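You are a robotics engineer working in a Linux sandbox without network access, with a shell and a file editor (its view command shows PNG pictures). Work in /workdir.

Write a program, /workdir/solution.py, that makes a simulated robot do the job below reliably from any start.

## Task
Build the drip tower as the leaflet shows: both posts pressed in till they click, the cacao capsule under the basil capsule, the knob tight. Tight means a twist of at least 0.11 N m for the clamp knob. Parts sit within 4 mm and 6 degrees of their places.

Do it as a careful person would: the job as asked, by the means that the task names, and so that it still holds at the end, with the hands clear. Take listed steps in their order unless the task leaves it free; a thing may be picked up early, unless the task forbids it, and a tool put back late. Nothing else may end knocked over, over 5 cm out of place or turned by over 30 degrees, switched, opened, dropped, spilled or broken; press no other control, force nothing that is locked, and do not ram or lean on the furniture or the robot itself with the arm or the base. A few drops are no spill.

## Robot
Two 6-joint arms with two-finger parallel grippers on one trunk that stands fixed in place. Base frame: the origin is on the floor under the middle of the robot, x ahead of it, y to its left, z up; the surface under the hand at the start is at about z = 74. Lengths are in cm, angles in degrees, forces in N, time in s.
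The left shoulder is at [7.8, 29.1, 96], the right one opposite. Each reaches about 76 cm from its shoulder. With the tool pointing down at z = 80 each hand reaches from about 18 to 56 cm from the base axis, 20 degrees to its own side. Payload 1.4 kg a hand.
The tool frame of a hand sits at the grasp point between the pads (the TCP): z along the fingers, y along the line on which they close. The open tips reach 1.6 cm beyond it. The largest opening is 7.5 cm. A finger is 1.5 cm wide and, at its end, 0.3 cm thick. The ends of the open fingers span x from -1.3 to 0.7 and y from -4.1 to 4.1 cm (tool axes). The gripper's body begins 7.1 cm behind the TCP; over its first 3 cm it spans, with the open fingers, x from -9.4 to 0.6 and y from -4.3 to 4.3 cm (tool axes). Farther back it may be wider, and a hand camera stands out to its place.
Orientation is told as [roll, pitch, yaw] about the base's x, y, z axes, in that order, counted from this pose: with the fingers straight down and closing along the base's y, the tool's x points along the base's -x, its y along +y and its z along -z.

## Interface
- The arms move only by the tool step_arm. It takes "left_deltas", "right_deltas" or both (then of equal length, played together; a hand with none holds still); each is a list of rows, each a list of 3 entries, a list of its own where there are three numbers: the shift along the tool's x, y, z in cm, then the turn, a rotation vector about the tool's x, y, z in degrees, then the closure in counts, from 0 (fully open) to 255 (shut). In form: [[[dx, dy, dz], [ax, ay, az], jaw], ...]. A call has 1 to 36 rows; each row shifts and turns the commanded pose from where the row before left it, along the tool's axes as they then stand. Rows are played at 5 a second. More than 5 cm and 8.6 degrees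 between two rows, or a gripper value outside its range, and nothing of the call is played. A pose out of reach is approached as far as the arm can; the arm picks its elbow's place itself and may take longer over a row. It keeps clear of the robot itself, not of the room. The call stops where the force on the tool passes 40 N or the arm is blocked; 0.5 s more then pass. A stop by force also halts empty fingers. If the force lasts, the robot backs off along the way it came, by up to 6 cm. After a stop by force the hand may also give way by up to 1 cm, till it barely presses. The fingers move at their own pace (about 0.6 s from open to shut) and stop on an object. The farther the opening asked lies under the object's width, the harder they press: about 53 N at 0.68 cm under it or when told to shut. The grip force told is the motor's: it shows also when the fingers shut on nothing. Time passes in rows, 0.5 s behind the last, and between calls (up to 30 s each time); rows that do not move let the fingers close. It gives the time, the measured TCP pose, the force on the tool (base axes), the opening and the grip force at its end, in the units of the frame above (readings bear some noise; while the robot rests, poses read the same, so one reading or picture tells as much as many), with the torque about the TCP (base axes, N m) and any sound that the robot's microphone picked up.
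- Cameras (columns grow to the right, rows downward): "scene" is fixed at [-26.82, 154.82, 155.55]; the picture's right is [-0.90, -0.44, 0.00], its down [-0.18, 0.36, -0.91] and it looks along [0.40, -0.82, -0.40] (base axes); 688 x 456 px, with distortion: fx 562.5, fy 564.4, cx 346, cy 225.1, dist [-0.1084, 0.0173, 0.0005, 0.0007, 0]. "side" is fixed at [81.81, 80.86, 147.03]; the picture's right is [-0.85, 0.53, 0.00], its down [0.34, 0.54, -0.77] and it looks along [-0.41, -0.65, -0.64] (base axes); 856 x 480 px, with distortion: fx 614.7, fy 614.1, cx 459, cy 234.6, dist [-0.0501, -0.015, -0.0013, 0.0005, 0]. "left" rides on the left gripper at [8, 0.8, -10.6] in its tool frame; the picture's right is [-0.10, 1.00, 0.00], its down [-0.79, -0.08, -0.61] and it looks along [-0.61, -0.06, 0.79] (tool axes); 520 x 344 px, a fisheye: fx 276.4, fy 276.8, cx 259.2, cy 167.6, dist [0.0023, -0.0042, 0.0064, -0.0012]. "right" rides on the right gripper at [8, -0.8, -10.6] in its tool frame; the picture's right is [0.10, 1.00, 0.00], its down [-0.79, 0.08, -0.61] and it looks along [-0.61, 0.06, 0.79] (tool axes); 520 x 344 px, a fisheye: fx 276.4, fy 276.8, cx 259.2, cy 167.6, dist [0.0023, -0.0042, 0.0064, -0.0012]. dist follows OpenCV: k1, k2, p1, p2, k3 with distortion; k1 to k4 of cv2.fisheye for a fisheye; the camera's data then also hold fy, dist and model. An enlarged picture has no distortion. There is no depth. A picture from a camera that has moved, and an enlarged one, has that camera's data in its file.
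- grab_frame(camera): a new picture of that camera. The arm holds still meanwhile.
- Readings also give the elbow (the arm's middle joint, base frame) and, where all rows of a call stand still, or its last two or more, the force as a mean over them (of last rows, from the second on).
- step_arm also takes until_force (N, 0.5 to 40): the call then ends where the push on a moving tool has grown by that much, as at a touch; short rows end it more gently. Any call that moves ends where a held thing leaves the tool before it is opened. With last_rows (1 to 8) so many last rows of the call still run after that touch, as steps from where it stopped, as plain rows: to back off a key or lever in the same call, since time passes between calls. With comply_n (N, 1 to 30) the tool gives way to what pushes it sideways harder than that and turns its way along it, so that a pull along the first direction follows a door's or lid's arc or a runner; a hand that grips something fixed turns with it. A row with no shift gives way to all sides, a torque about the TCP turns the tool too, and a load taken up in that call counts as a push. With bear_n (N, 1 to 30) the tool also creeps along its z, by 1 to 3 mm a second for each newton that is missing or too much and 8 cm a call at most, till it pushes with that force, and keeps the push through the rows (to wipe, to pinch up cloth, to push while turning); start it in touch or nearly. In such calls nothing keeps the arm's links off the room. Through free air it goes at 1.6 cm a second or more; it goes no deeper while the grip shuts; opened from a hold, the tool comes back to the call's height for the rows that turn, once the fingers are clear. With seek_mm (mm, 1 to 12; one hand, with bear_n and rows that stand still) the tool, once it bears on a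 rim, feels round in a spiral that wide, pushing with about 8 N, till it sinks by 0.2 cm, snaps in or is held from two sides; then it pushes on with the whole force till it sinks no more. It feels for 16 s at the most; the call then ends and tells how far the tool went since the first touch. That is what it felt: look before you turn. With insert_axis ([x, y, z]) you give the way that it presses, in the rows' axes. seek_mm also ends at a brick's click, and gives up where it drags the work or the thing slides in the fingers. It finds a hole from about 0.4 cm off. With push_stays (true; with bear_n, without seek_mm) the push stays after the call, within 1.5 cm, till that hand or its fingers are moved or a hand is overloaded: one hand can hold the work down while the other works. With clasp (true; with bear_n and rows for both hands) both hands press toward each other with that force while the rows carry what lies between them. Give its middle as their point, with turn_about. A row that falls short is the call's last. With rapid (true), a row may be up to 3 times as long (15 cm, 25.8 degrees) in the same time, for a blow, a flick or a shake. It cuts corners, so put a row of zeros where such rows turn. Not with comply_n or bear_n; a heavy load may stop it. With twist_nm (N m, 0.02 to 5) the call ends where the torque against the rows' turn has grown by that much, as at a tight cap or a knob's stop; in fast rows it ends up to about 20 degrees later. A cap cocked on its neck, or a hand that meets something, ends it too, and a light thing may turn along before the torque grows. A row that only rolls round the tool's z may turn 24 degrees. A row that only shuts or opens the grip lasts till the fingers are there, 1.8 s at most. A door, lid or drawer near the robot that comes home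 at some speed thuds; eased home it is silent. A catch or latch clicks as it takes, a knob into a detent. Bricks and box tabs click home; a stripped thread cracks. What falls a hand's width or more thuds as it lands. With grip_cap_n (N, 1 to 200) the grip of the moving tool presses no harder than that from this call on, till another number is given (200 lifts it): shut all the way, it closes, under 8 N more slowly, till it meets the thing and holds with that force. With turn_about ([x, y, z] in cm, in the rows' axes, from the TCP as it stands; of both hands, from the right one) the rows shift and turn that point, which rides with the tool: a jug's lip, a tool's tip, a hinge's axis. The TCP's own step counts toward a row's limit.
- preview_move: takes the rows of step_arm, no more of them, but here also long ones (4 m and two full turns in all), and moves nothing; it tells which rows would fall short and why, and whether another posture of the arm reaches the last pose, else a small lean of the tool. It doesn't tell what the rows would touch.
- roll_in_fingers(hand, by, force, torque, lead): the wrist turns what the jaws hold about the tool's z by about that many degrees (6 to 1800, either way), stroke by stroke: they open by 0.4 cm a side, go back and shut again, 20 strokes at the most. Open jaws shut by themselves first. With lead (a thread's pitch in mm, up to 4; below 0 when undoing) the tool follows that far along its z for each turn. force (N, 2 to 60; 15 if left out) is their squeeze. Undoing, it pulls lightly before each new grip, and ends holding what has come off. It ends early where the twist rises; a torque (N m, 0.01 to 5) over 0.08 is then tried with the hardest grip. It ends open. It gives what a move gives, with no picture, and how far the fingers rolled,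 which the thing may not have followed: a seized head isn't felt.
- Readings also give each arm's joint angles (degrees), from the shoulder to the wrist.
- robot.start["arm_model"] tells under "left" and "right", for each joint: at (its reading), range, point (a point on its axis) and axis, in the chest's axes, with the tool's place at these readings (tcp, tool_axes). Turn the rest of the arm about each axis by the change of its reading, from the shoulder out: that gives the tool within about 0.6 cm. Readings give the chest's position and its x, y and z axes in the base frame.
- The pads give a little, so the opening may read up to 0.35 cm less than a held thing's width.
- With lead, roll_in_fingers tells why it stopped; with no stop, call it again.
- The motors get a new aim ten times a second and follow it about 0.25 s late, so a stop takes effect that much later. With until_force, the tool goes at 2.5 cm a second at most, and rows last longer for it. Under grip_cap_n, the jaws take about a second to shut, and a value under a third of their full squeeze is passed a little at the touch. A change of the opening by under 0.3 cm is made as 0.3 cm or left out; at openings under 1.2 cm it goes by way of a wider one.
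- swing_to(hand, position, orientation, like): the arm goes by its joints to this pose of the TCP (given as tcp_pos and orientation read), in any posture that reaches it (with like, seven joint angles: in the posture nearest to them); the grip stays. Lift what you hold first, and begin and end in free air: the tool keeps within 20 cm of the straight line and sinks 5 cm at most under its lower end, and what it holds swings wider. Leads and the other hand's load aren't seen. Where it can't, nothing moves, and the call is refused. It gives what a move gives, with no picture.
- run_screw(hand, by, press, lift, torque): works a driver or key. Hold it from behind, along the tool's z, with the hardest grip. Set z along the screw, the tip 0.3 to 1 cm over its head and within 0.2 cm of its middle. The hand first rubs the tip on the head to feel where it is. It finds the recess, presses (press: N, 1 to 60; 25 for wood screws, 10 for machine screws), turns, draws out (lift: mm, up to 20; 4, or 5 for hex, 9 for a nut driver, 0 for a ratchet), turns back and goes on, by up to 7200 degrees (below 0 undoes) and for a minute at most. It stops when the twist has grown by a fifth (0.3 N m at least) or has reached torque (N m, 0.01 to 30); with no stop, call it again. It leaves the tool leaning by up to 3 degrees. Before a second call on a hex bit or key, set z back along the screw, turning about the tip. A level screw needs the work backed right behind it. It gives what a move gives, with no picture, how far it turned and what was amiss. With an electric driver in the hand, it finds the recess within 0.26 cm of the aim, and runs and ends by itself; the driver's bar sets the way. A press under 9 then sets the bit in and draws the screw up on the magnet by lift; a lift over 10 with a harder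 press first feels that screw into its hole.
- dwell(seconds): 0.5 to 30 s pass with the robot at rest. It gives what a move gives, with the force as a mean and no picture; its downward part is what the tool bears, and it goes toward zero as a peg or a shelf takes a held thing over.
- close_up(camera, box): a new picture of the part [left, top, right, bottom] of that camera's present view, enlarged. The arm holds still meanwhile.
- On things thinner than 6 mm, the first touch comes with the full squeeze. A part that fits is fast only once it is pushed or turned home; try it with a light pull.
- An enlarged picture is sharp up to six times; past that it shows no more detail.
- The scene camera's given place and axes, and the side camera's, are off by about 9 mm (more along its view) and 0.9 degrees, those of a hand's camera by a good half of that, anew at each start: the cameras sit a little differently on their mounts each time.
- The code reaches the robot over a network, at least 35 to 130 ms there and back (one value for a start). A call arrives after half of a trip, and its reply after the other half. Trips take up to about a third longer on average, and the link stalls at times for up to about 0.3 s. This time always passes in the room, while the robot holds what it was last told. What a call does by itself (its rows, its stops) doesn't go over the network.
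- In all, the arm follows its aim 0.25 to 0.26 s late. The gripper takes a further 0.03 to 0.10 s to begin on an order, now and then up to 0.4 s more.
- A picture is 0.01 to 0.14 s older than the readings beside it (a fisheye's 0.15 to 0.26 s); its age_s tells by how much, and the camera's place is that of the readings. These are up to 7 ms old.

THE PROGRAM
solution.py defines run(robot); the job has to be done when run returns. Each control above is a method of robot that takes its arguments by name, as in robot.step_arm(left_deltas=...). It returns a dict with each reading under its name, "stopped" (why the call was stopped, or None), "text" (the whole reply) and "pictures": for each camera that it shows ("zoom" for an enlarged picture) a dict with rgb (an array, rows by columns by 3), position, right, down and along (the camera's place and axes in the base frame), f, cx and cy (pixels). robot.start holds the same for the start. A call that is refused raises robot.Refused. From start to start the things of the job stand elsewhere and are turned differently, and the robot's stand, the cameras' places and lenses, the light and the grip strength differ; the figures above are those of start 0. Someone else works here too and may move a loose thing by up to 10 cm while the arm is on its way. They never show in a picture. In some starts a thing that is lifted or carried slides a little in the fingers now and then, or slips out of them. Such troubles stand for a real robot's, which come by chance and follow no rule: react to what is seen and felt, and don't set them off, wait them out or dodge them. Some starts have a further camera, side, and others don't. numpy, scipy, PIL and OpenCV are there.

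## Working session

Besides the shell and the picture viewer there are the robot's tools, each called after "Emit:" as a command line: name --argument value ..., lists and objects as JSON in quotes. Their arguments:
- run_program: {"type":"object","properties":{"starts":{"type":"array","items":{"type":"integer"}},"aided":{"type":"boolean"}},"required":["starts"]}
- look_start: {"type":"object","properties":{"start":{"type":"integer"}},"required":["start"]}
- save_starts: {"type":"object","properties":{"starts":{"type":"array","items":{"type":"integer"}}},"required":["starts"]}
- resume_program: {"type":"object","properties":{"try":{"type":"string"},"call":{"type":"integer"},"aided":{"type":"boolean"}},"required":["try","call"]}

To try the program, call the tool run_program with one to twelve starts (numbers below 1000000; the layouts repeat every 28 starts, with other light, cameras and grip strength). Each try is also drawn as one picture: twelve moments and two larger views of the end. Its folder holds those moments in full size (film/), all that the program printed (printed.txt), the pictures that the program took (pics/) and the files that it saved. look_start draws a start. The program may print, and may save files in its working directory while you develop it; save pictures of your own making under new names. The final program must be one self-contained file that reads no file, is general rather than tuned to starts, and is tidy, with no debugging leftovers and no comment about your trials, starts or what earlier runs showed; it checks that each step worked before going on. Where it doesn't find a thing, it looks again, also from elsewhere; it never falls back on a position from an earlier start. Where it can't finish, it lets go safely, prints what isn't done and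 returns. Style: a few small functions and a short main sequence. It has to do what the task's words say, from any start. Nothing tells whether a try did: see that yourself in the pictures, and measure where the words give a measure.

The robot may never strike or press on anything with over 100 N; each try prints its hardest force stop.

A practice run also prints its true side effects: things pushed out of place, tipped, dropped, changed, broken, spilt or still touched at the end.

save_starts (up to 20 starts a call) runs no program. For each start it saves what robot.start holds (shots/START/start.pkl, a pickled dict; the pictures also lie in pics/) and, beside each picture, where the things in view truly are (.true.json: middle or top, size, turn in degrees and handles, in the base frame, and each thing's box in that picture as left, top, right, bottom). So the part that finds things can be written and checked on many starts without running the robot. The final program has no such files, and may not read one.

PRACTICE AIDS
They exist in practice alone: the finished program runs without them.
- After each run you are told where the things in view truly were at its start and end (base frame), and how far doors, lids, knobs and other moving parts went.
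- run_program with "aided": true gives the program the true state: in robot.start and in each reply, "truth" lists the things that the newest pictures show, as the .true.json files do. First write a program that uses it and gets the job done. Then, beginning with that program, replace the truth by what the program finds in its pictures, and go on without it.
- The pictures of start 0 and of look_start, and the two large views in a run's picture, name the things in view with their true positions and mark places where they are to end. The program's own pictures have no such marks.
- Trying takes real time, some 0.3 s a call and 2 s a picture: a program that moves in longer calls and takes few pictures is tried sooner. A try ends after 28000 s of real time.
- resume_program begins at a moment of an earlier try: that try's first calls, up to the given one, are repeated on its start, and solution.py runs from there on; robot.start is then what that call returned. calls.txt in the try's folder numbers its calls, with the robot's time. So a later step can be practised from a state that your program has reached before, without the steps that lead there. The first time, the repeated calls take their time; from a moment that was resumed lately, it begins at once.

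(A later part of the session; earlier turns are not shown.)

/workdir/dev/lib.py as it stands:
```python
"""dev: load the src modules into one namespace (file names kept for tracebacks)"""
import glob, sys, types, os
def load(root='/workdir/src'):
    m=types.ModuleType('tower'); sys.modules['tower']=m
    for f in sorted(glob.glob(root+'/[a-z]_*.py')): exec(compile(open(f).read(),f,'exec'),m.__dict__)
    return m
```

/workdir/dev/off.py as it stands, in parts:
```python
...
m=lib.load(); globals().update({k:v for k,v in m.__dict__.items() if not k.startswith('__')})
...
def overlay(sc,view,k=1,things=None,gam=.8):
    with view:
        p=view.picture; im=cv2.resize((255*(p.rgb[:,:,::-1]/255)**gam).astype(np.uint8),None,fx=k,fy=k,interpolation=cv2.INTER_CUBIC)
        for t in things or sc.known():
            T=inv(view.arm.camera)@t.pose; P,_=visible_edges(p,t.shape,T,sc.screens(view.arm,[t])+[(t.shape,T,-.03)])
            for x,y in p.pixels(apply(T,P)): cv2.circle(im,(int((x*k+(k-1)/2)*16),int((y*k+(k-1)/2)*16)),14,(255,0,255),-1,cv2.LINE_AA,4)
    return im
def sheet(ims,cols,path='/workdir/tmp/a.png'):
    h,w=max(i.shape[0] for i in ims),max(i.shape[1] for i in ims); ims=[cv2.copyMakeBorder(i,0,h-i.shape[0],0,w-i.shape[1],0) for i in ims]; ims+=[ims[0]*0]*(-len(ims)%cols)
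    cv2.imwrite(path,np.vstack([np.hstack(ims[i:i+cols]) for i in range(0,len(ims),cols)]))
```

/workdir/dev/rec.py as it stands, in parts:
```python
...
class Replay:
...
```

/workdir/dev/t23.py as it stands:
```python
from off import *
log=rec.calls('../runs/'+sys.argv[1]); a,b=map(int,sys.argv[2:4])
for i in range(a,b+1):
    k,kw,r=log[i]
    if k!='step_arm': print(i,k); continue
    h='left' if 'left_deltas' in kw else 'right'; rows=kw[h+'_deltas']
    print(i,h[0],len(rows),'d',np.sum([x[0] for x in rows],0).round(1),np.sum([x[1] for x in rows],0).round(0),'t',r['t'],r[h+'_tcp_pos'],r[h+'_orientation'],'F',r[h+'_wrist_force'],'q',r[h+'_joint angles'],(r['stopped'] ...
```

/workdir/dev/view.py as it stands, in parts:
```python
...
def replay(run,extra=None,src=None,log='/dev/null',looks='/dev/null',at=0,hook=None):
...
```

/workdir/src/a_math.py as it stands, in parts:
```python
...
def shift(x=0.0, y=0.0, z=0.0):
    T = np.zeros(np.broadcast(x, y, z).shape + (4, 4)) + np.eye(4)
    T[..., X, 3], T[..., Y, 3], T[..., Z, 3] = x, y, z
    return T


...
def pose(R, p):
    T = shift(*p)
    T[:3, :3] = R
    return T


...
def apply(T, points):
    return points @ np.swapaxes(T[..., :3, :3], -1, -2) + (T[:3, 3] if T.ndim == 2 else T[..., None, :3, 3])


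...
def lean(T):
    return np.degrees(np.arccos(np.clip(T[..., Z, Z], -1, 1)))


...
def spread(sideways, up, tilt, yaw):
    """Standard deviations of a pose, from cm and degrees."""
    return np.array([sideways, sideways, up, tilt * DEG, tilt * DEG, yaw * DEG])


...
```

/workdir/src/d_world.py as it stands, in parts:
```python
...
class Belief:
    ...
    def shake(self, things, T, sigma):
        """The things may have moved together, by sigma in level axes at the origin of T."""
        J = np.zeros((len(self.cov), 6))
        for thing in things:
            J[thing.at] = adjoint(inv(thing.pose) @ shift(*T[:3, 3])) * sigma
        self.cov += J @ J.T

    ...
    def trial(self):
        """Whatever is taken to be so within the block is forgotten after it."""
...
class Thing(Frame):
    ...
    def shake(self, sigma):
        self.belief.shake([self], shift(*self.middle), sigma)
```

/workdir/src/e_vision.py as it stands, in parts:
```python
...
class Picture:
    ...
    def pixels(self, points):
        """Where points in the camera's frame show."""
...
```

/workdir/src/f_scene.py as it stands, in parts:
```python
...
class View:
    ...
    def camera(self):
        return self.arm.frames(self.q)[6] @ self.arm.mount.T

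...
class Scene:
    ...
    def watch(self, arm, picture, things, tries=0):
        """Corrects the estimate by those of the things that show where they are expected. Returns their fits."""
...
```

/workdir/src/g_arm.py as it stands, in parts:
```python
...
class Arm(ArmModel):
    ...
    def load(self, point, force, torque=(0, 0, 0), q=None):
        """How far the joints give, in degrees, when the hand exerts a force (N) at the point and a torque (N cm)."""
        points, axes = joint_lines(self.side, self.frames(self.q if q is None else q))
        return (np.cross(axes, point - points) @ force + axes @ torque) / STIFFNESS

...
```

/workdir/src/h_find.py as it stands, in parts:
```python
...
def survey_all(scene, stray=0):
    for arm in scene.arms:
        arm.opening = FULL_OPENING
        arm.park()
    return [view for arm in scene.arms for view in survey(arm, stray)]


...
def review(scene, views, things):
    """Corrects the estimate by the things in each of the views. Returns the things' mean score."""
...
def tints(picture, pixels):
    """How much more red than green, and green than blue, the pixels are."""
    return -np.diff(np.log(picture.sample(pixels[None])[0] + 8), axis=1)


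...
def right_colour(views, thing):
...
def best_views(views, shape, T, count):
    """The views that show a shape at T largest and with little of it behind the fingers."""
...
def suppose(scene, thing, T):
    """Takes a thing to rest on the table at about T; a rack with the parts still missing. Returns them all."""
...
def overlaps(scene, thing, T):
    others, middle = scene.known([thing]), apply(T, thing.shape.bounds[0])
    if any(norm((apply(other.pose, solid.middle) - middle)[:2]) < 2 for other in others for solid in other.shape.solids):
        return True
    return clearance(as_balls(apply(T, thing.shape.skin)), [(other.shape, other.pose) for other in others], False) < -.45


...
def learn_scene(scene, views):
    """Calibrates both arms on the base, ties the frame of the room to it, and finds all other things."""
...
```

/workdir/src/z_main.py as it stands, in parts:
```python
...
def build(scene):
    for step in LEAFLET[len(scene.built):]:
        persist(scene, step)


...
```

View /workdir/runs/025_start20/film.png

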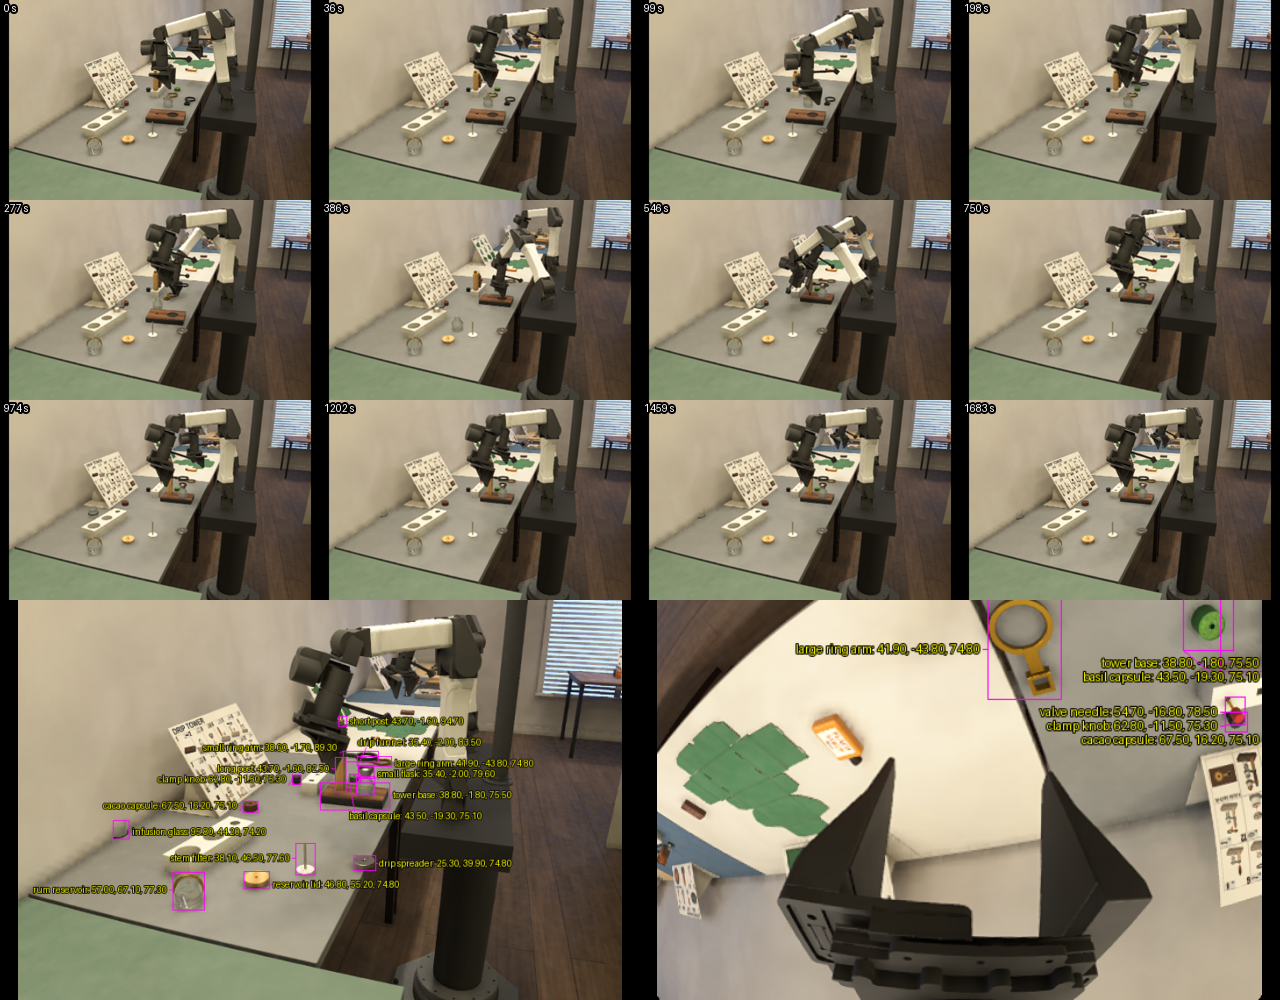

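```bash
cd /workdir/dev; export OMP_NUM_THREADS=1 OPENBLAS_NUM_THREADS=1; cat raw.py; python t23.py 025_start20 600 608;  python t23.py 025_start20 194 200; python raw.py 025_start20 603 650
```

```text
"""raw.py RUN a b : the pictures taken in calls a..b"""
import view,rec,sys,cv2,os
L=rec.calls(view.folder(sys.argv[1])); ims=[]; k=float(os.environ.get('K',.8))
for i in range(int(sys.argv[2]),int(sys.argv[3])+1):
    for p in (rec.unpack(L[i][2]).get('pictures') or {}).values():
        im=cv2.resize(p['rgb'][:,:,::-1],None,fx=k,fy=k,interpolation=cv2.INTER_AREA); cv2.putText(im,str(i),(3,14),0,.5,(255,0,0)); ims.append(im)
view.sheet(ims,min(len(ims),int(os.environ.get('C',3))))
600 l 2 d [0. 0. 0.] [0. 0. 0.] t 789.2 [65.08, 27.01, 81.42] [1.7, -38.4, -2.0] F [-1.6, 0.7, 0.3] q [3.6, 55.4, 0.0, 66.7, 19.4, 92.7, 1.3]  
601 l 4 d [-1.2  0.2 -1.6] [-0.  0.  0.] t 790.6 [64.46, 27.18, 82.08] [1.8, -36.7, -1.9] F [-2.6, 0.2, -1.6] q [3.4, 54.7, 0.0, 65.9, 22.7, 92.6, 1.2]  
602 dwell
603 close_up
604 l 26 d [  1.  -36.5 -24.7] [32. -7. 48.] t 795.1 [60.9, 19.43, 88.99] [4.9, -37.5, -12.4] F [7.4, -1.2, -0.3] q [12.4, 43.0, 0.0, 71.3, 28.2, 94.9, 0.0] stopped in row 6 (left hand): the held t 
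605 dwell
606 l 1 d [-0.   0.1 -0. ] [ 0.  0. -0.] t 797.4 [60.93, 19.61, 89.08] [4.8, -37.3, -12.3] F [0.6, -1.8, 0.4] q [12.1, 43.1, 0.0, 70.9, 28.7, 94.7, -0.1]  
607 l 2 d [0. 0. 0.] [0. 0. 0.] t 798.6 [60.91, 19.63, 89.06] [4.8, -37.3, -12.3] F [0.6, -0.6, -0.2] q [12.1, 43.1, 0.0, 70.9, 28.7, 94.7, -0.1]  
608 l 10 d [-0.4  0.1 -7. ] [ 0.  0. -0.] t 801.1 [57.14, 20.13, 94.66] [4.8, -37.2, -12.4] F [5.0, -0.6, 0.6] q [12.5, 31.8, 0.0, 76.5, 34.5, 94.8, 0.1]  
194 l 2 d [0. 0. 0.] [0. 0. 0.] t 227.2 [41.32, 8.59, 78.31] [-0.1, -23.3, -31.4] F [0.5, -0.2, 1.1] q [31.2, 33.0, 0.0, 110.3, 13.4, 89.9, -0.2]  
195 l 4 d [-0.8  0.  -1.8] [0. 0. 0.] t 228.6 [41.06, 8.89, 79.74] [-0.1, -22.1, -31.3] F [-0.4, -0.2, -4.1] q [31.0, 31.1, 0.0, 108.9, 17.8, 89.8, -0.3]  
196 dwell
197 close_up
198 l 19 d [ 3.1 35.4  3.1] [-23.   8. -55.] t 232.6 [46.36, 21.18, 84.95] [15.1, -20.3, -31.1] F [3.7, -1.8, -0.3] q [17.7, 25.5, 0.0, 105.4, 26.0, 100.1, -12.8] stopped in row 7 (left hand): the held t 
199 dwell
200 l 1 d [0. 0. 0.] [-0.  0. -0.] t 234.9 [46.33, 21.25, 84.87] [15.1, -20.3, -31.0] F [1.0, 0.3, -0.2] q [17.6, 25.5, 0.0, 105.5, 25.9, 100.1, -12.7]  
```

View /workdir/tmp/a.png

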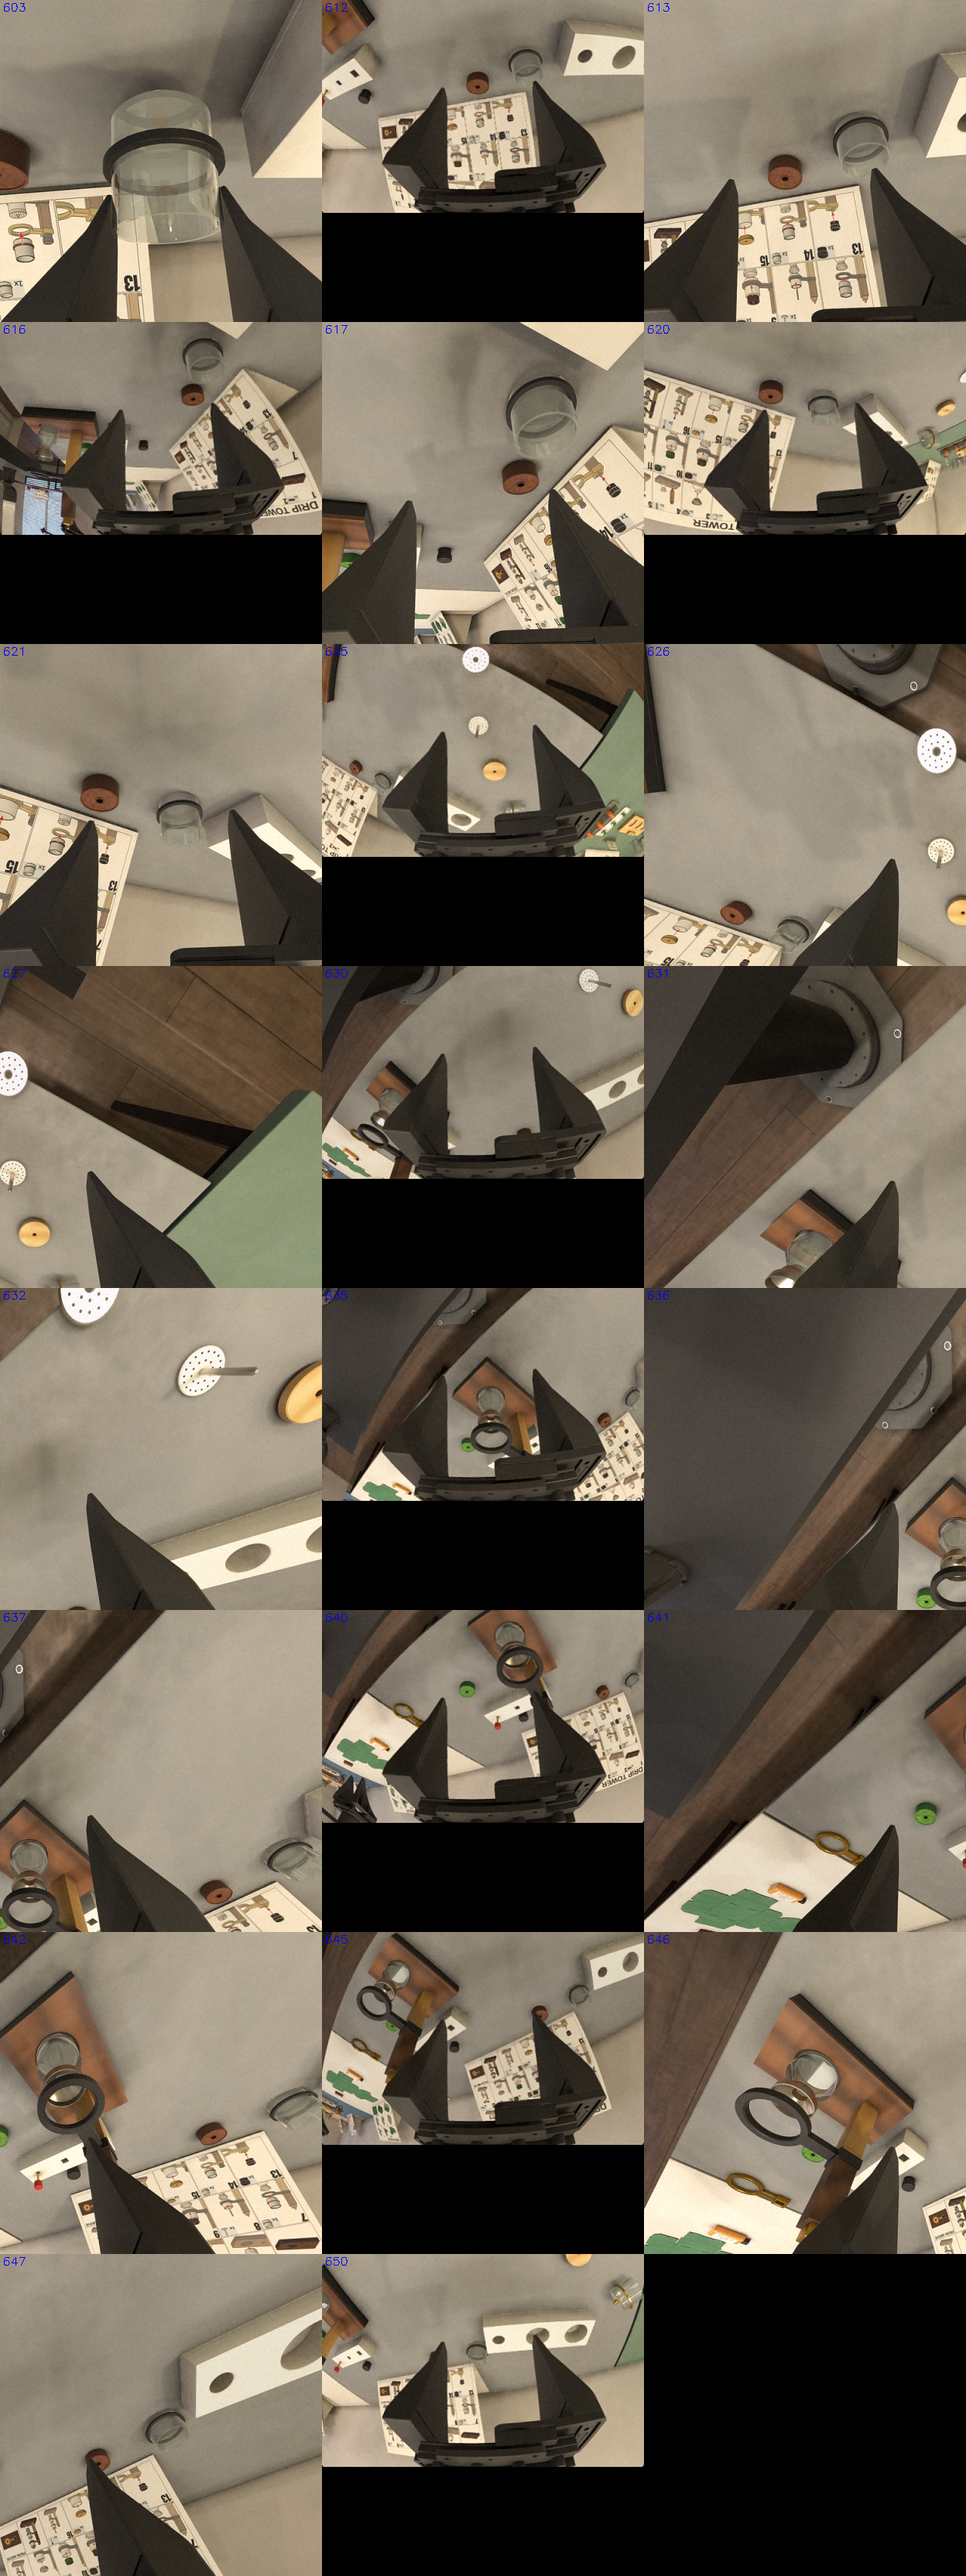

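```bash
cd /workdir/dev; export OMP_NUM_THREADS=1 OPENBLAS_NUM_THREADS=1; cat rec.py; cat > x_sunk.py <<'E'
import pickle
SV=m.search_views; ALL=[]
def sv(scene,views,region):
    ALL.append(views); print('views at',robot.n,len(views),flush=True)
    if len(ALL)==4:
        R=scene.arms[0].robot
        for a in scene.arms: a.robot=None
        for vs in ALL:
            for v in vs: v.__dict__.pop('free',None); v.picture.__dict__.pop('half',None)
        pickle.dump((scene,ALL),open('/workdir/tmp/sunk.pkl','wb')); raise SystemExit
    SV(scene,views,region)
m.search_views=sv
m.build(sc)
E
time python -c "
import view; view.replay('025_start20','x_sunk.py',at=609)"
```

```text
"""dev: recorder / replayer of robot replies"""
import pickle, cv2, numpy as np, time, os
def pack(r):
    r=dict(r)
    if r.get('pictures'): r['pictures']={k:{**p,'rgb':cv2.imencode('.png',p['rgb'],[cv2.IMWRITE_PNG_COMPRESSION,1])[1]} for k,p in r['pictures'].items()}
    return r
def unpack(r):
    r=dict(r)
    if r.get('pictures'): r['pictures']={k:{**p,'rgb':cv2.imdecode(p['rgb'],1)} for k,p in r['pictures'].items()}
    return r
class Recorder:
    def __init__(s,robot,path='calls.pkl'):
        s.robot,s.start,s.Refused,s.n,s.last=robot,robot.start,robot.Refused,0,robot.start; s.f=open(path,'wb'); pickle.dump(('start',{},pack(robot.start)),s.f); s.truth={}; s.note(robot.start)
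    def note(s,r):
        for t in r.get('truth') or []: s.truth[t['name']]=t
    def __getattr__(s,name):
        if name.startswith('_'): raise AttributeError(name)
        def call(**kw):
            r=getattr(s.robot,name)(**kw); s.n+=1; s.last=r; s.note(r); pickle.dump((name,kw,pack(r)),s.f); s.f.flush(); return r
        return call
def calls(run):
    f=open(run+'/calls.pkl','rb'); out=[]
    while True:
        try: out.append(pickle.load(f))
        except (EOFError,pickle.UnpicklingError): return out
class End(BaseException): pass
class Replay:
    class Refused(Exception): pass
    def __init__(s,run,n=0,stop=10**9):
        s.log=calls(run); s.start=s.last=unpack(s.log[0][2]); s.n=n; s.stop=min(stop,len(s.log)-1); s.truth={}; s.note(s.start)
    note=Recorder.note
    def __getattr__(s,name):
        if name.startswith('_'): raise AttributeError(name)
        def call(**kw):
            if s.n>=s.stop: raise End('end')
            s.n+=1; k,a,r=s.log[s.n]
            if k!=name: raise End(f'diverged at {s.n}: {k} recorded, {name} asked')
            s.last=unpack(r); s.note(r); return s.last
        return call
views at 621 6
views at 684 36
infusion glass: the infusion glass cannot be found
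views at 698 6
views at 771 42
real	0m50.417s
user	0m49.631s
sys	0m0.644s
```

```bash
cd /workdir/dev; export OMP_NUM_THREADS=1 OPENBLAS_NUM_THREADS=1; cat > t31.py <<'E'
from off import *
sc,ALL=pickle.load(open('/workdir/tmp/sunk.pkl','rb'))
for t in sc.things.values(): t.shape=SHAPES[t.name]
g=sc[GLASS]; print('last',g.middle); ims=[]
for views in (ALL[0],ALL[2]):
    best=[]
    for x in np.arange(62,74,2):
      for y in np.arange(22,32,2):
        for z in(0,-1.2,-2.4):
          with sc.belief.trial():
            g.put(shift(x,y,74+z),spread(1,.6,4,0)); v=views[3]
            with v: f=sc.fit(v.arm,v.picture,g); best.append((f.score*(f.count>40),v.arm.camera@f.T))
    best.sort(key=lambda b:-b[0]); print([(round(s,2),T[:3,3].round(1),round(lean(T))) for s,T in best[:4]])
    g.put(best[0][1],spread(.5,.5,4,0))
    for v in views[3:]+views:
        with v: f=sc.watch(v.arm,v.picture,[g])[g]; print(round(f.score,2),f.count,g.pose[:3,3],round(lean(g.pose),1)); g.shake(spread(.1,.03,1,0))
        if v.picture.fisheye is None and len(ims)%3!=9: ims.append(overlay(sc,v,1,[g]))
sheet(ims[2:5]+ims[7:],3)
E
python t31.py
```

```text
last [59.63 19.81 85.02]
[(np.float64(0.83), array([63.4, 25.9, 72. ]), 1), (np.float64(0.83), array([63.5, 25.9, 72. ]), 1), (np.float64(0.83), array([63.5, 25.9, 72. ]), 0), (np.float64(0.83), array([63.4, 25.9, 72. ]), 1)]
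0.81 111 [63.44 25.92 71.99] 0.3
0.75 112 [63.53 25.97 72.08] 0.6
0.79 112 [63.67 26.06 72.09] 0.6
0.78 106 [63.65 26.03 72.09] 0.7
0.82 106 [63.13 25.76 72.05] 1.0
0.81 111 [63.4  25.84 71.99] 1.2
0.83 110 [63.44 25.86 71.99] 0.8
0.75 112 [63.56 25.93 72.04] 1.0
0.77 114 [63.68 26.06 72.05] 0.7
[(np.float64(0.76), array([72.3, 32.9, 71.6]), 2), (np.float64(0.76), array([71.9, 32.5, 71.9]), 2), (np.float64(0.76), array([72. , 32.5, 71.8]), 3), (np.float64(0.75), array([72. , 32.5, 71.8]), 2)]
0.76 113 [72.35 33.03 71.54] 2.3
0.78 98 [72.56 33.06 71.58] 2.6
0.0 0 [72.56 33.06 71.58] 2.6
0.74 109 [72.35 32.72 71.44] 3.0
0.8 100 [72.28 32.55 71.43] 2.6
0.74 114 [72.28 32.55 71.43] 2.6
0.75 114 [72.28 32.55 71.43] 2.6
0.81 100 [72.74 32.98 71.39] 3.2
0.0 0 [72.74 32.98 71.39] 3.2
```

View /workdir/tmp/a.png

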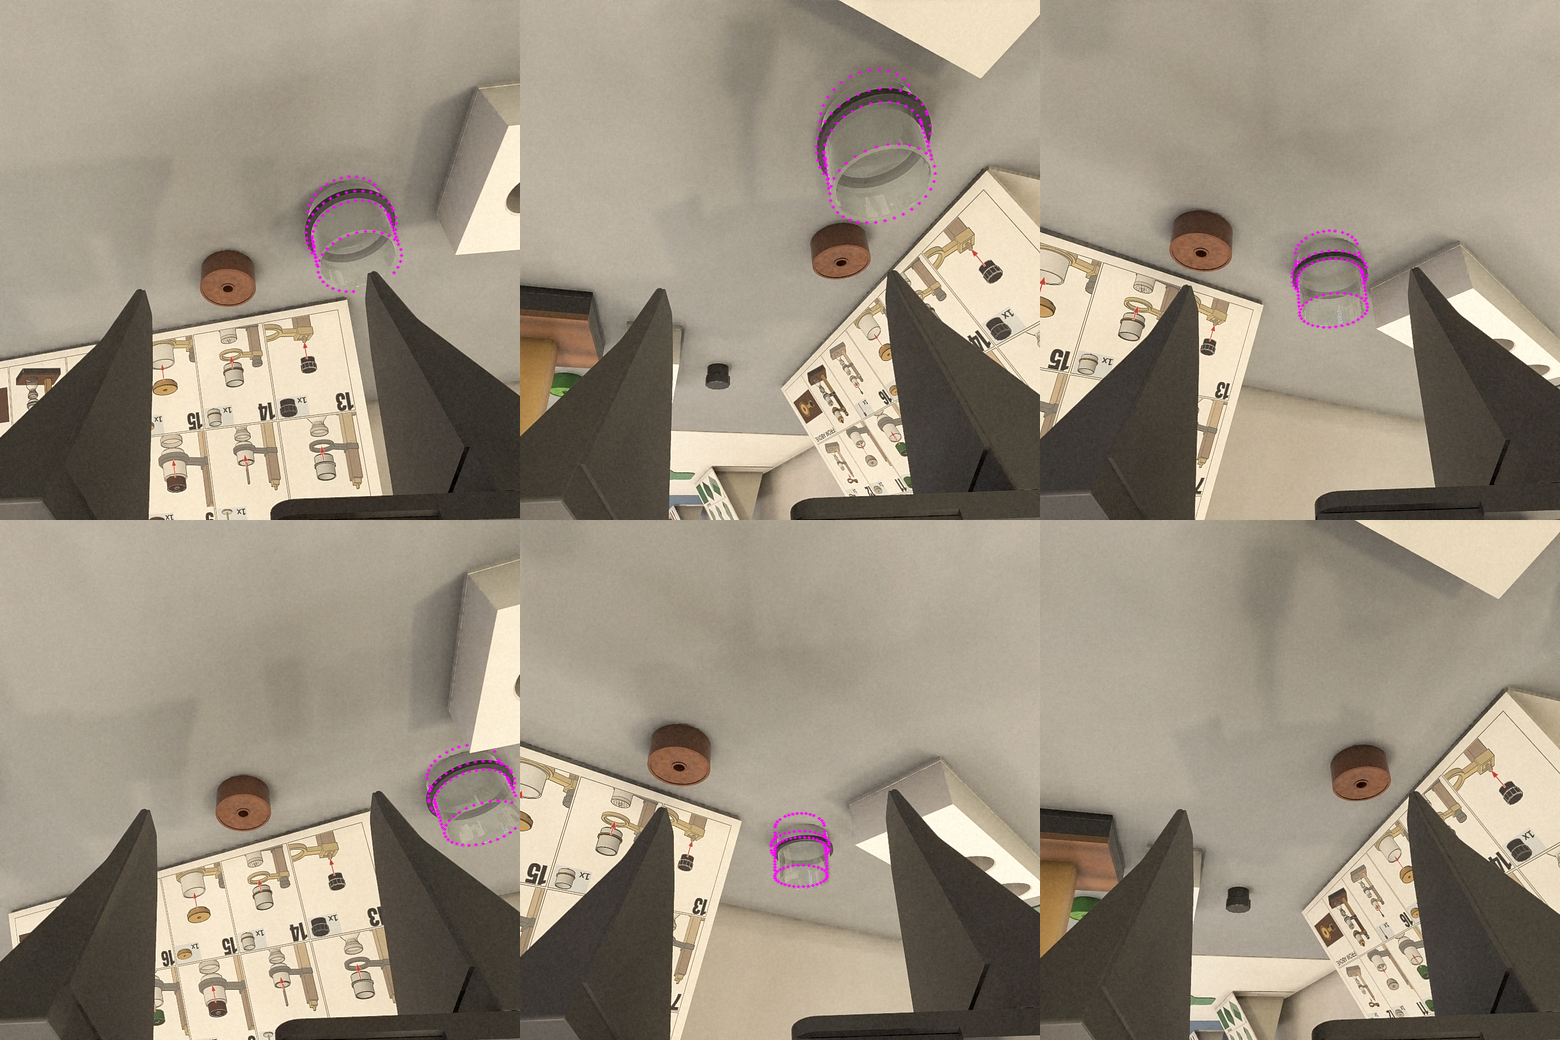

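```bash
cd /workdir/dev; ./lg 025_start27 90 1000 | grep -v -E "push|drop|look|let_go|line_up|lowered|insert|held" | head -120; echo; ./lg 025_start21 90 330 | grep -v -E "push|drop |let_go|line_up|lowered|insert|held"
```

```text
 94 missing ['infusion glass'] leaning []
 94 survey_all
 166 missing ['infusion glass'] leaning []
 166 survey_all
 243 missing ['infusion glass'] leaning []
 243 advance small flask
 243 drag right tower base
 265 base [39.24 -4.08] 174 wanted [38.7 -4.15 181.16] 
 266 advance small flask
 266 take small flask left tilt15 cost1.2
 319 seated small flask True [.04 -.08 -.01] lean .4 yaw 165.1 z 76.39 
 320 advance small flask
 320 advance drip funnel
 320 take drip funnel left tilt25 cost1.4
 357 seated drip funnel True [-.05 -.03 -.01] lean .6 yaw 60.2 z 82.02 
 358 advance drip funnel
 358 advance long post
 358 take long post right tilt20 cost1.6
 400 seated long post True [-.07 .04 .13] lean .1 yaw 90.1 z 75.07 
 401 advance long post
 401 press_home long post
 419 TEXT ['heard: snap']
 424 seated long post None [-.02 .02 -.06] lean .2 yaw 90.7 z 74.88 
 425 advance small ring arm
 425 take small ring arm left tilt45 cost6.3
 426 !! Trouble there is no free way for the left arm
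 426 clear_hands
 428 advance small ring arm
 428 take small ring arm left tilt45 cost9.3
 428 !! Trouble there is no free way for the left arm
 428 clear_hands
 430 advance small ring arm
 430 take small ring arm left tilt45 cost12.3
 477 seated small ring arm True [. .01 .14] lean 1.7 yaw -.0 z 88.68 
 478 advance small ring arm
 478 advance short post
 478 take short post right tilt30 cost2.1
 523 seated short post True [-.04 .04 .16] lean .6 yaw 90.0 z 88.31 
 524 advance short post
 524 press_home short post
 542 TEXT ['heard: snap']
 547 seated short post None [-.02 .03 .07] lean .2 yaw 90.2 z 88.21 
 548 advance infusion glass
 548 search infusion glass
 548 survey_all
 616 missing ['infusion glass'] leaning []
 616 !! Trouble the infusion glass cannot be found
 616 clear_hands
 618 advance infusion glass
 618 search infusion glass
 618 survey_all
 690 missing ['infusion glass'] leaning []
 690 !! Trouble the infusion glass cannot be found
 690 clear_hands
 692 advance infusion glass
 692 search infusion glass
 692 survey_all
 764 missing ['infusion glass'] leaning []
 764 !! Trouble the infusion glass cannot be found
 764 clear_hands
 766 advance infusion glass
 766 search infusion glass
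 766 survey_all
 833 missing [] leaning []
 833 advance infusion glass
 833 take infusion glass left tilt35 cost1.9
 876 seated infusion glass True [-.09 .01 .03] lean .2 yaw 119.9 z 86.11 
 877 advance infusion glass
 877 advance stem filter
 877 take stem filter left tilt25 cost2.0
 925 seated stem filter True [-.02 -.04 .04] lean .4 yaw 164.5 z 87.44 
 926 advance stem filter
 926 advance cacao capsule
 926 take cacao capsule right tilt20 cost2.2
 971 seated cacao capsule True [.1 .04 -.08] lean .4 yaw .1 z 87.85 
 972 advance cacao capsule
 972 advance basil capsule
 972 take basil capsule right tilt35 cost3.1

 94 missing [] leaning []
 94 advance small flask
 94 set_aside large ring arm
 94 take large ring arm left tilt15 cost1.9
 97 look left arm:.83/166 base:.99/61
 100 look left arm:.84/153
 107 look left arm:.90/134
 107 put_down left
 110 look left arm:.92/137 flas:.86/44 filt:.84/65 rack:.89/19
 120 look left arm:.84/160 flas:.86/48 filt:.87/66
 121 advance small flask
 121 drag left tower base
 124 look left base:.80/144 post:.96/24 rack:.87/34
 134 !! Stopped stopped in row 2 (left hand): the arm was blocked; the commanded pose is now the measured one
 135 !! Stopped stopped in row 18 (left hand): the arm was blocked; the commanded pose is now the measured one
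 143 !! Stopped stopped in row 3 (left hand): the arm was blocked; the commanded pose is now the measured one
 144 !! Stopped stopped in row 16 (left hand): the arm was blocked; the commanded pose is now the measured one
 151 look left base:.10/158 arm:.88/51
 152 look left base:.22/173 arm:.87/53
 152 !! Lost the tower base is not where it was
 152 clear_hands
 154 advance small flask
 154 search tower base
 167 missing [] leaning []
 168 advance small flask
 168 drag right tower base
 171 look right base:.09/176 filt:.95/30 arm:.93/87
 172 look right base:.19/170 filt:.95/30 arm:.91/90 rack:.76/12
 172 !! Lost the tower base is not where it was
 172 clear_hands
 174 advance small flask
 174 search tower base
 186 missing [] leaning []
 187 advance small flask
 187 drag right tower base
 190 look right base:.97/173
 199 !! Stopped stopped in row 3 (right hand): the arm was blocked; the commanded pose is now the measured one
 200 !! Stopped stopped in row 18 (right hand): the arm was blocked; the commanded pose is now the measured one
 201 !! Stopped stopped in row 20 (right hand): the arm was blocked; the commanded pose is now the measured one
 202 !! Stopped stopped in row 19 (right hand): the arm was blocked; the commanded pose is now the measured one
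 203 !! Stopped stopped in row 19 (right hand): the arm was blocked; the commanded pose is now the measured one
 204 !! Stopped stopped in row 19 (right hand): the arm was blocked; the commanded pose is now the measured one
 205 !! Stopped stopped in row 20 (right hand): the arm was blocked; the commanded pose is now the measured one
 212 look right base:.88/182 arm:.86/75
 212 base [54.32 -1.69] -93 wanted [39.34 -3.85 182.71] 
 213 advance small flask
 213 drag right tower base
 216 look right base:.94/168
 250 look right base:.86/211 arm:.92/131 arm:.96/45
 250 base [40.55 -3.82] -163 wanted [38.71 -4.75 182.15] 
 251 advance small flask
 251 drag right tower base
 254 look right base:.81/188 arm:.94/145
 270 look right base:.80/197 arm:.98/39 arm:.94/137
 270 base [39.81 -3.78] -172 wanted [38.65 -3.68 182.8] 
 271 advance small flask
 271 take small flask left tilt15 cost1.3
 275 look left flas:.92/102 arm:.76/40
 278 look left flas:.89/102 arm:.67/60
 285 look left flas:.87/91 arm:.76/85
 290 look left base:.90/74 flas:.90/61
 291 look right base:.90/118 flas:.90/38
 297 look left base:.86/72 flas:.89/82
 298 look right base:.88/94 flas:.93/39
 304 look left base:.85/72 flas:.90/75
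 305 look right base:.89/98 flas:.92/40
 315 look left base:.89/77 flas:.90/95
 316 look right base:.85/81 flas:.81/74
 316 seated small flask True [-.04 -.01 .02] lean .2 yaw 119.7 z 76.42 
 317 advance small flask
 317 advance drip funnel
 317 take drip funnel left tilt25 cost1.5
 321 look left funn:.75/60 rese:.82/53 rack:.86/21
 324 look left funn:.79/58 rese:.86/36 rack:.92/19
 330 look left funn:.86/54 rese:.79/34 rack:.93/19
```

```bash
cd /workdir/dev; export OMP_NUM_THREADS=1 OPENBLAS_NUM_THREADS=1; cat > t32.py <<'E'
"""t32.py RUN name : why a thing is (not) found in the first survey; unaided runs, truth from argv x y"""
from off import *
def first_views(run):
    R=rec.Replay('../runs/'+run); sc=Scene(); [Arm(R,sc,n) for n in('left','right')]
    return sc,survey_all(sc,0)
if __name__=='__main__':
  sc,views=first_views(sys.argv[1]); name=sys.argv[2]; xy=np.array(sys.argv[3:5],float)
  J=m.judge
  def jj(scene,vs,thing,T):
    s=J(scene,vs,thing,T)
    if thing.name==name and norm(T[:2,3]-xy)<4:
        b=best_views(vs,thing.shape,T,4)
        with scene.belief.trial():
            g=suppose(scene,thing,T); r=review(scene,b,g); patch=TINTS[name][0] if name in TINTS else None
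            t=np.array([tints(v.picture, v.picture.pixels(apply(inv(v.camera), apply(thing.pose,patch)))) - v.arm.grey for v in b]) if name in TINTS else 0
            print('judge',T[:3,3],round(lean(T)),round(s,2),'review',round(r,2),'colour',right_colour(b,thing),np.median(t,1).round(2).tolist() if name in TINTS else '','overlap',overlaps(scene,thing,T))
            if lean(T)<3: sheet([overlay(scene,v,1,[thing]) for v in b],2)
    return s
  m.judge=jj; learn_scene(sc,views); print(sc[name].known,sc[name].pose[:3,3])
E
python t32.py 025_start27 "infusion glass" 62.2 42.7
```

```text
judge [63.  42.6 74. ] 0 0.77 review 0.63 colour True [[0.019999999552965164, 0.019999999552965164], [0.0, 0.019999999552965164], [-0.0, 0.029999999329447746], [0.009999999776482582, 0.029999999329447746]] overlap False
judge [63.  42.6 74. ] 0 0.81 review 0.66 colour True [[0.009999999776482582, 0.019999999552965164], [0.0, 0.019999999552965164], [-0.0, 0.029999999329447746], [0.009999999776482582, 0.019999999552965164]] overlap False
judge [63.  42.6 74. ] 0 0.81 review 0.66 colour True [[0.009999999776482582, 0.019999999552965164], [0.0, 0.019999999552965164], [-0.0, 0.029999999329447746], [0.009999999776482582, 0.019999999552965164]] overlap False
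judge [63.08 42.52 73.85] 0 0.81 review 0.67 colour True [[0.009999999776482582, 0.019999999552965164], [0.0, 0.019999999552965164], [-0.0, 0.029999999329447746], [0.009999999776482582, 0.029999999329447746]] overlap False
judge [65.16 42.54 74.11] 25 0.69 review 0.59 colour True [[-0.0, 0.019999999552965164], [-0.019999999552965164, 0.019999999552965164], [-0.0, 0.029999999329447746], [-0.019999999552965164, 0.019999999552965164]] overlap False
judge [65.23 42.39 74.16] 26 0.71 review 0.58 colour True [[0.0, 0.019999999552965164], [-0.009999999776482582, 0.019999999552965164], [-0.0, 0.029999999329447746], [-0.0, 0.019999999552965164]] overlap False
judge [63.25 42.67 80.93] 177 0.73 review 0.68 colour True [[0.0, 0.019999999552965164], [0.0, 0.019999999552965164], [-0.0, 0.029999999329447746], [0.0, 0.019999999552965164]] overlap False
judge [61.07 42.56 76.64] 84 0 review 0.54 colour True [[-0.009999999776482582, 0.019999999552965164], [-0.009999999776482582, 0.029999999329447746], [-0.009999999776482582, 0.019999999552965164], [-0.009999999776482582, 0.009999999776482582]] overlap False
judge [59.81 42.61 77.38] 97 0 review 0.56 colour True [[-0.0, 0.019999999552965164], [-0.009999999776482582, 0.019999999552965164], [-0.0, 0.029999999329447746], [-0.019999999552965164, 0.019999999552965164]] overlap False
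judge [65.1  41.91 74.  ] 24 0.67 review 0.58 colour True [[-0.009999999776482582, 0.019999999552965164], [-0.009999999776482582, 0.019999999552965164], [-0.009999999776482582, 0.029999999329447746], [-0.009999999776482582, 0.019999999552965164]] overlap False
judge [65.07 41.96 73.97] 23 0.72 review 0.6 colour True [[-0.0, 0.029999999329447746], [-0.009999999776482582, 0.019999999552965164], [-0.0, 0.029999999329447746], [-0.009999999776482582, 0.019999999552965164]] overlap False
judge [65.29 43.25 74.08] 26 0.79 review 0.66 colour True [[-0.0, 0.019999999552965164], [-0.009999999776482582, 0.019999999552965164], [-0.0, 0.029999999329447746], [-0.0, 0.019999999552965164]] overlap False
False [0. 0. 0.]
```

View /workdir/tmp/a.png

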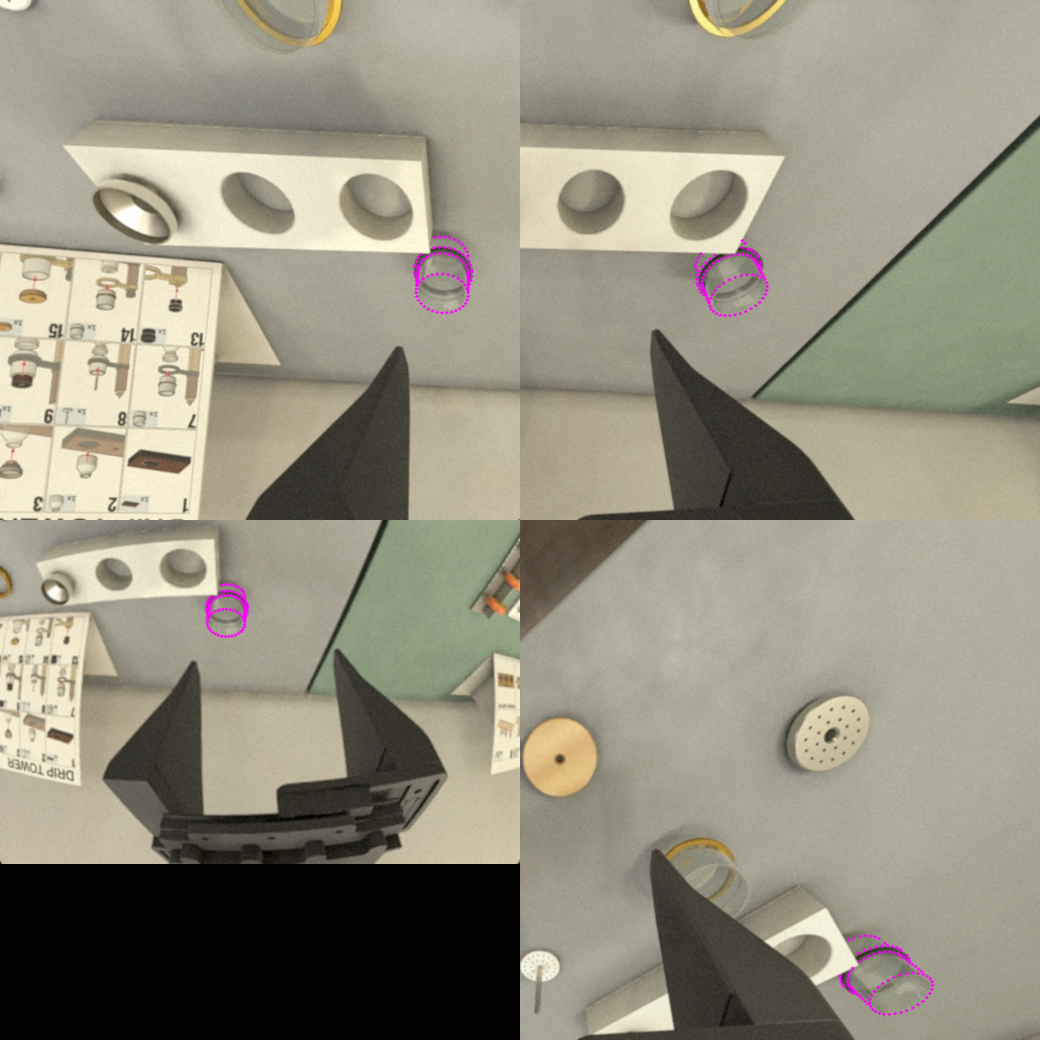

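```bash
cd /workdir/dev; for d in ../runs/02[1-5]*; do r=$(basename $d); ./lg $r | grep -E -B3 "left the tool|Lost" | grep -E "take|left the tool|Lost|held|drag|put_down|insert" | head -8 | sed "s/^/$r /" | cut -c1-130; done 2>/dev/null | grep -v -E "025_start2[34]" | head -90; for d in ../runs/02[1-5]*; do r=$(basename $d); echo $r $(./lg $r | grep -E " take " | wc -l) $(./lg $r | grep -c "left the tool") $(./lg $r | grep -c "Lost"); done | paste - - - - 
```

```text
021_start12  374 !! Lost the small ring arm is not where it was
021_start12  640 !! Lost the cacao capsule is not where it was
021_start12  772 take drip spreader left tilt20 cost2.2
021_start12  781 !! Lost the drip spreader is not where it was
021_start17  624 !! Lost the cacao capsule is not where it was
021_start2  610 !! Lost the cacao capsule is not where it was
021_start32  622 take large ring arm right tilt30 cost2.4
021_start32  627 !! Lost the large ring arm is not where it was
022_start11  160 !! Stopped stopped in row 4 (left hand): the held thing left the tool; the commanded pose is now the measured one
022_start11  166 !! Lost the tower base is not where it was
022_start11  198 !! Stopped stopped in row 3 (right hand): the held thing left the tool; the commanded pose is now the measured on
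022_start11  220 !! Stopped stopped in row 1 (right hand): the held thing left the tool; the commanded pose is now the measured on
022_start11  240 !! Stopped stopped in row 3 (right hand): the held thing left the tool; the commanded pose is now the measured on
022_start11  246 !! Lost the tower base is not where it was
022_start11  272 !! Stopped stopped in row 1 (right hand): the held thing left the tool; the commanded pose is now the measured on
022_start11  291 !! Stopped stopped in row 1 (right hand): the held thing left the tool; the commanded pose is now the measured on
022_start13  338 !! Lost the small ring arm is not where it was
022_start13  434 !! Lost the long post is not where it was
022_start13  799 !! Lost the large ring arm is not where it was
022_start14  975 take rum reservoir left tilt30 cost2.9
022_start14  980 !! Lost the rum reservoir is not where it was
022_start7  101 !! Lost the basil capsule is not where it was
023_start28  132 !! Lost the large ring arm is not where it was
023_start28  320 !! Lost the tower base is not where it was
023_start28  376 !! Lost the tower base is not where it was
023_start33  584 !! Lost the infusion glass is not where it was
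023_start33  834 !! Lost the cacao capsule is not where it was
023_start33  891 !! Lost the drip spreader is not where it was
023_start33  988 take large ring arm right tilt40 cost3.6
023_start33  999 !! Stopped stopped in row 4 (right hand): the held thing left the tool; the commanded pose is now the measured on
023_start40  129 !! Lost the large ring arm is not where it was
023_start47  120 !! Lost the tower base is not where it was
023_start47  714 !! Lost the drip spreader is not where it was
023_start47  739 !! Lost the drip spreader is not where it was
025_start20  197 held w 5.7 f 22.1 [.05 .05 .09 -.06 -.26 -.07]
025_start20  197 put_down left
025_start20  198 !! Stopped stopped in row 7 (left hand): the held thing left the tool; the commanded pose is now the measured one
025_start20  603 held w 5.14 f 21.3 [-.02 -.04 . -.59 .22 .]
025_start20  603 insert left infusion glass
025_start20  604 !! Stopped stopped in row 6 (left hand): the held thing left the tool; the commanded pose is now the measured one
025_start20  771 take infusion glass left tilt30 cost3.3
025_start20  775 !! Lost the infusion glass is not where it was
025_start21  145 !! Stopped stopped in row 15 (left hand): the held thing left the tool; the commanded pose is now the measured on
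025_start21  152 !! Lost the tower base is not where it was
025_start21  168 drag right tower base
025_start21  172 !! Lost the tower base is not where it was
025_start21  206 !! Stopped stopped in row 9 (right hand): the held thing left the tool; the commanded pose is now the measured on
021_start12 27 0 3	021_start17 33 0 1	021_start2 18 0 1	021_start29 20 0 0
021_start32 20 0 1	021_start9 5 0 0	022_start10 1 0 0	022_start11 18 9 3
022_start13 19 0 3	022_start14 18 0 1	022_start19 9 0 0	022_start7 2 0 1
023_start28 20 0 3	023_start31 16 0 0	023_start33 20 1 3	023_start34 18 0 0
023_start35 2 0 0	023_start37 18 0 0	023_start38 1 0 0	023_start40 18 0 1
023_start47 18 0 3	024_start37 0 0 0	025_start20 11 2 1	025_start21 17 2 2
025_start22 17 0 0	025_start23 20 0 7	025_start24 19 0 9	025_start25 17 0 0
025_start26 16 0 0	025_start27 18 0 0	025_start63 2 0 0	
```

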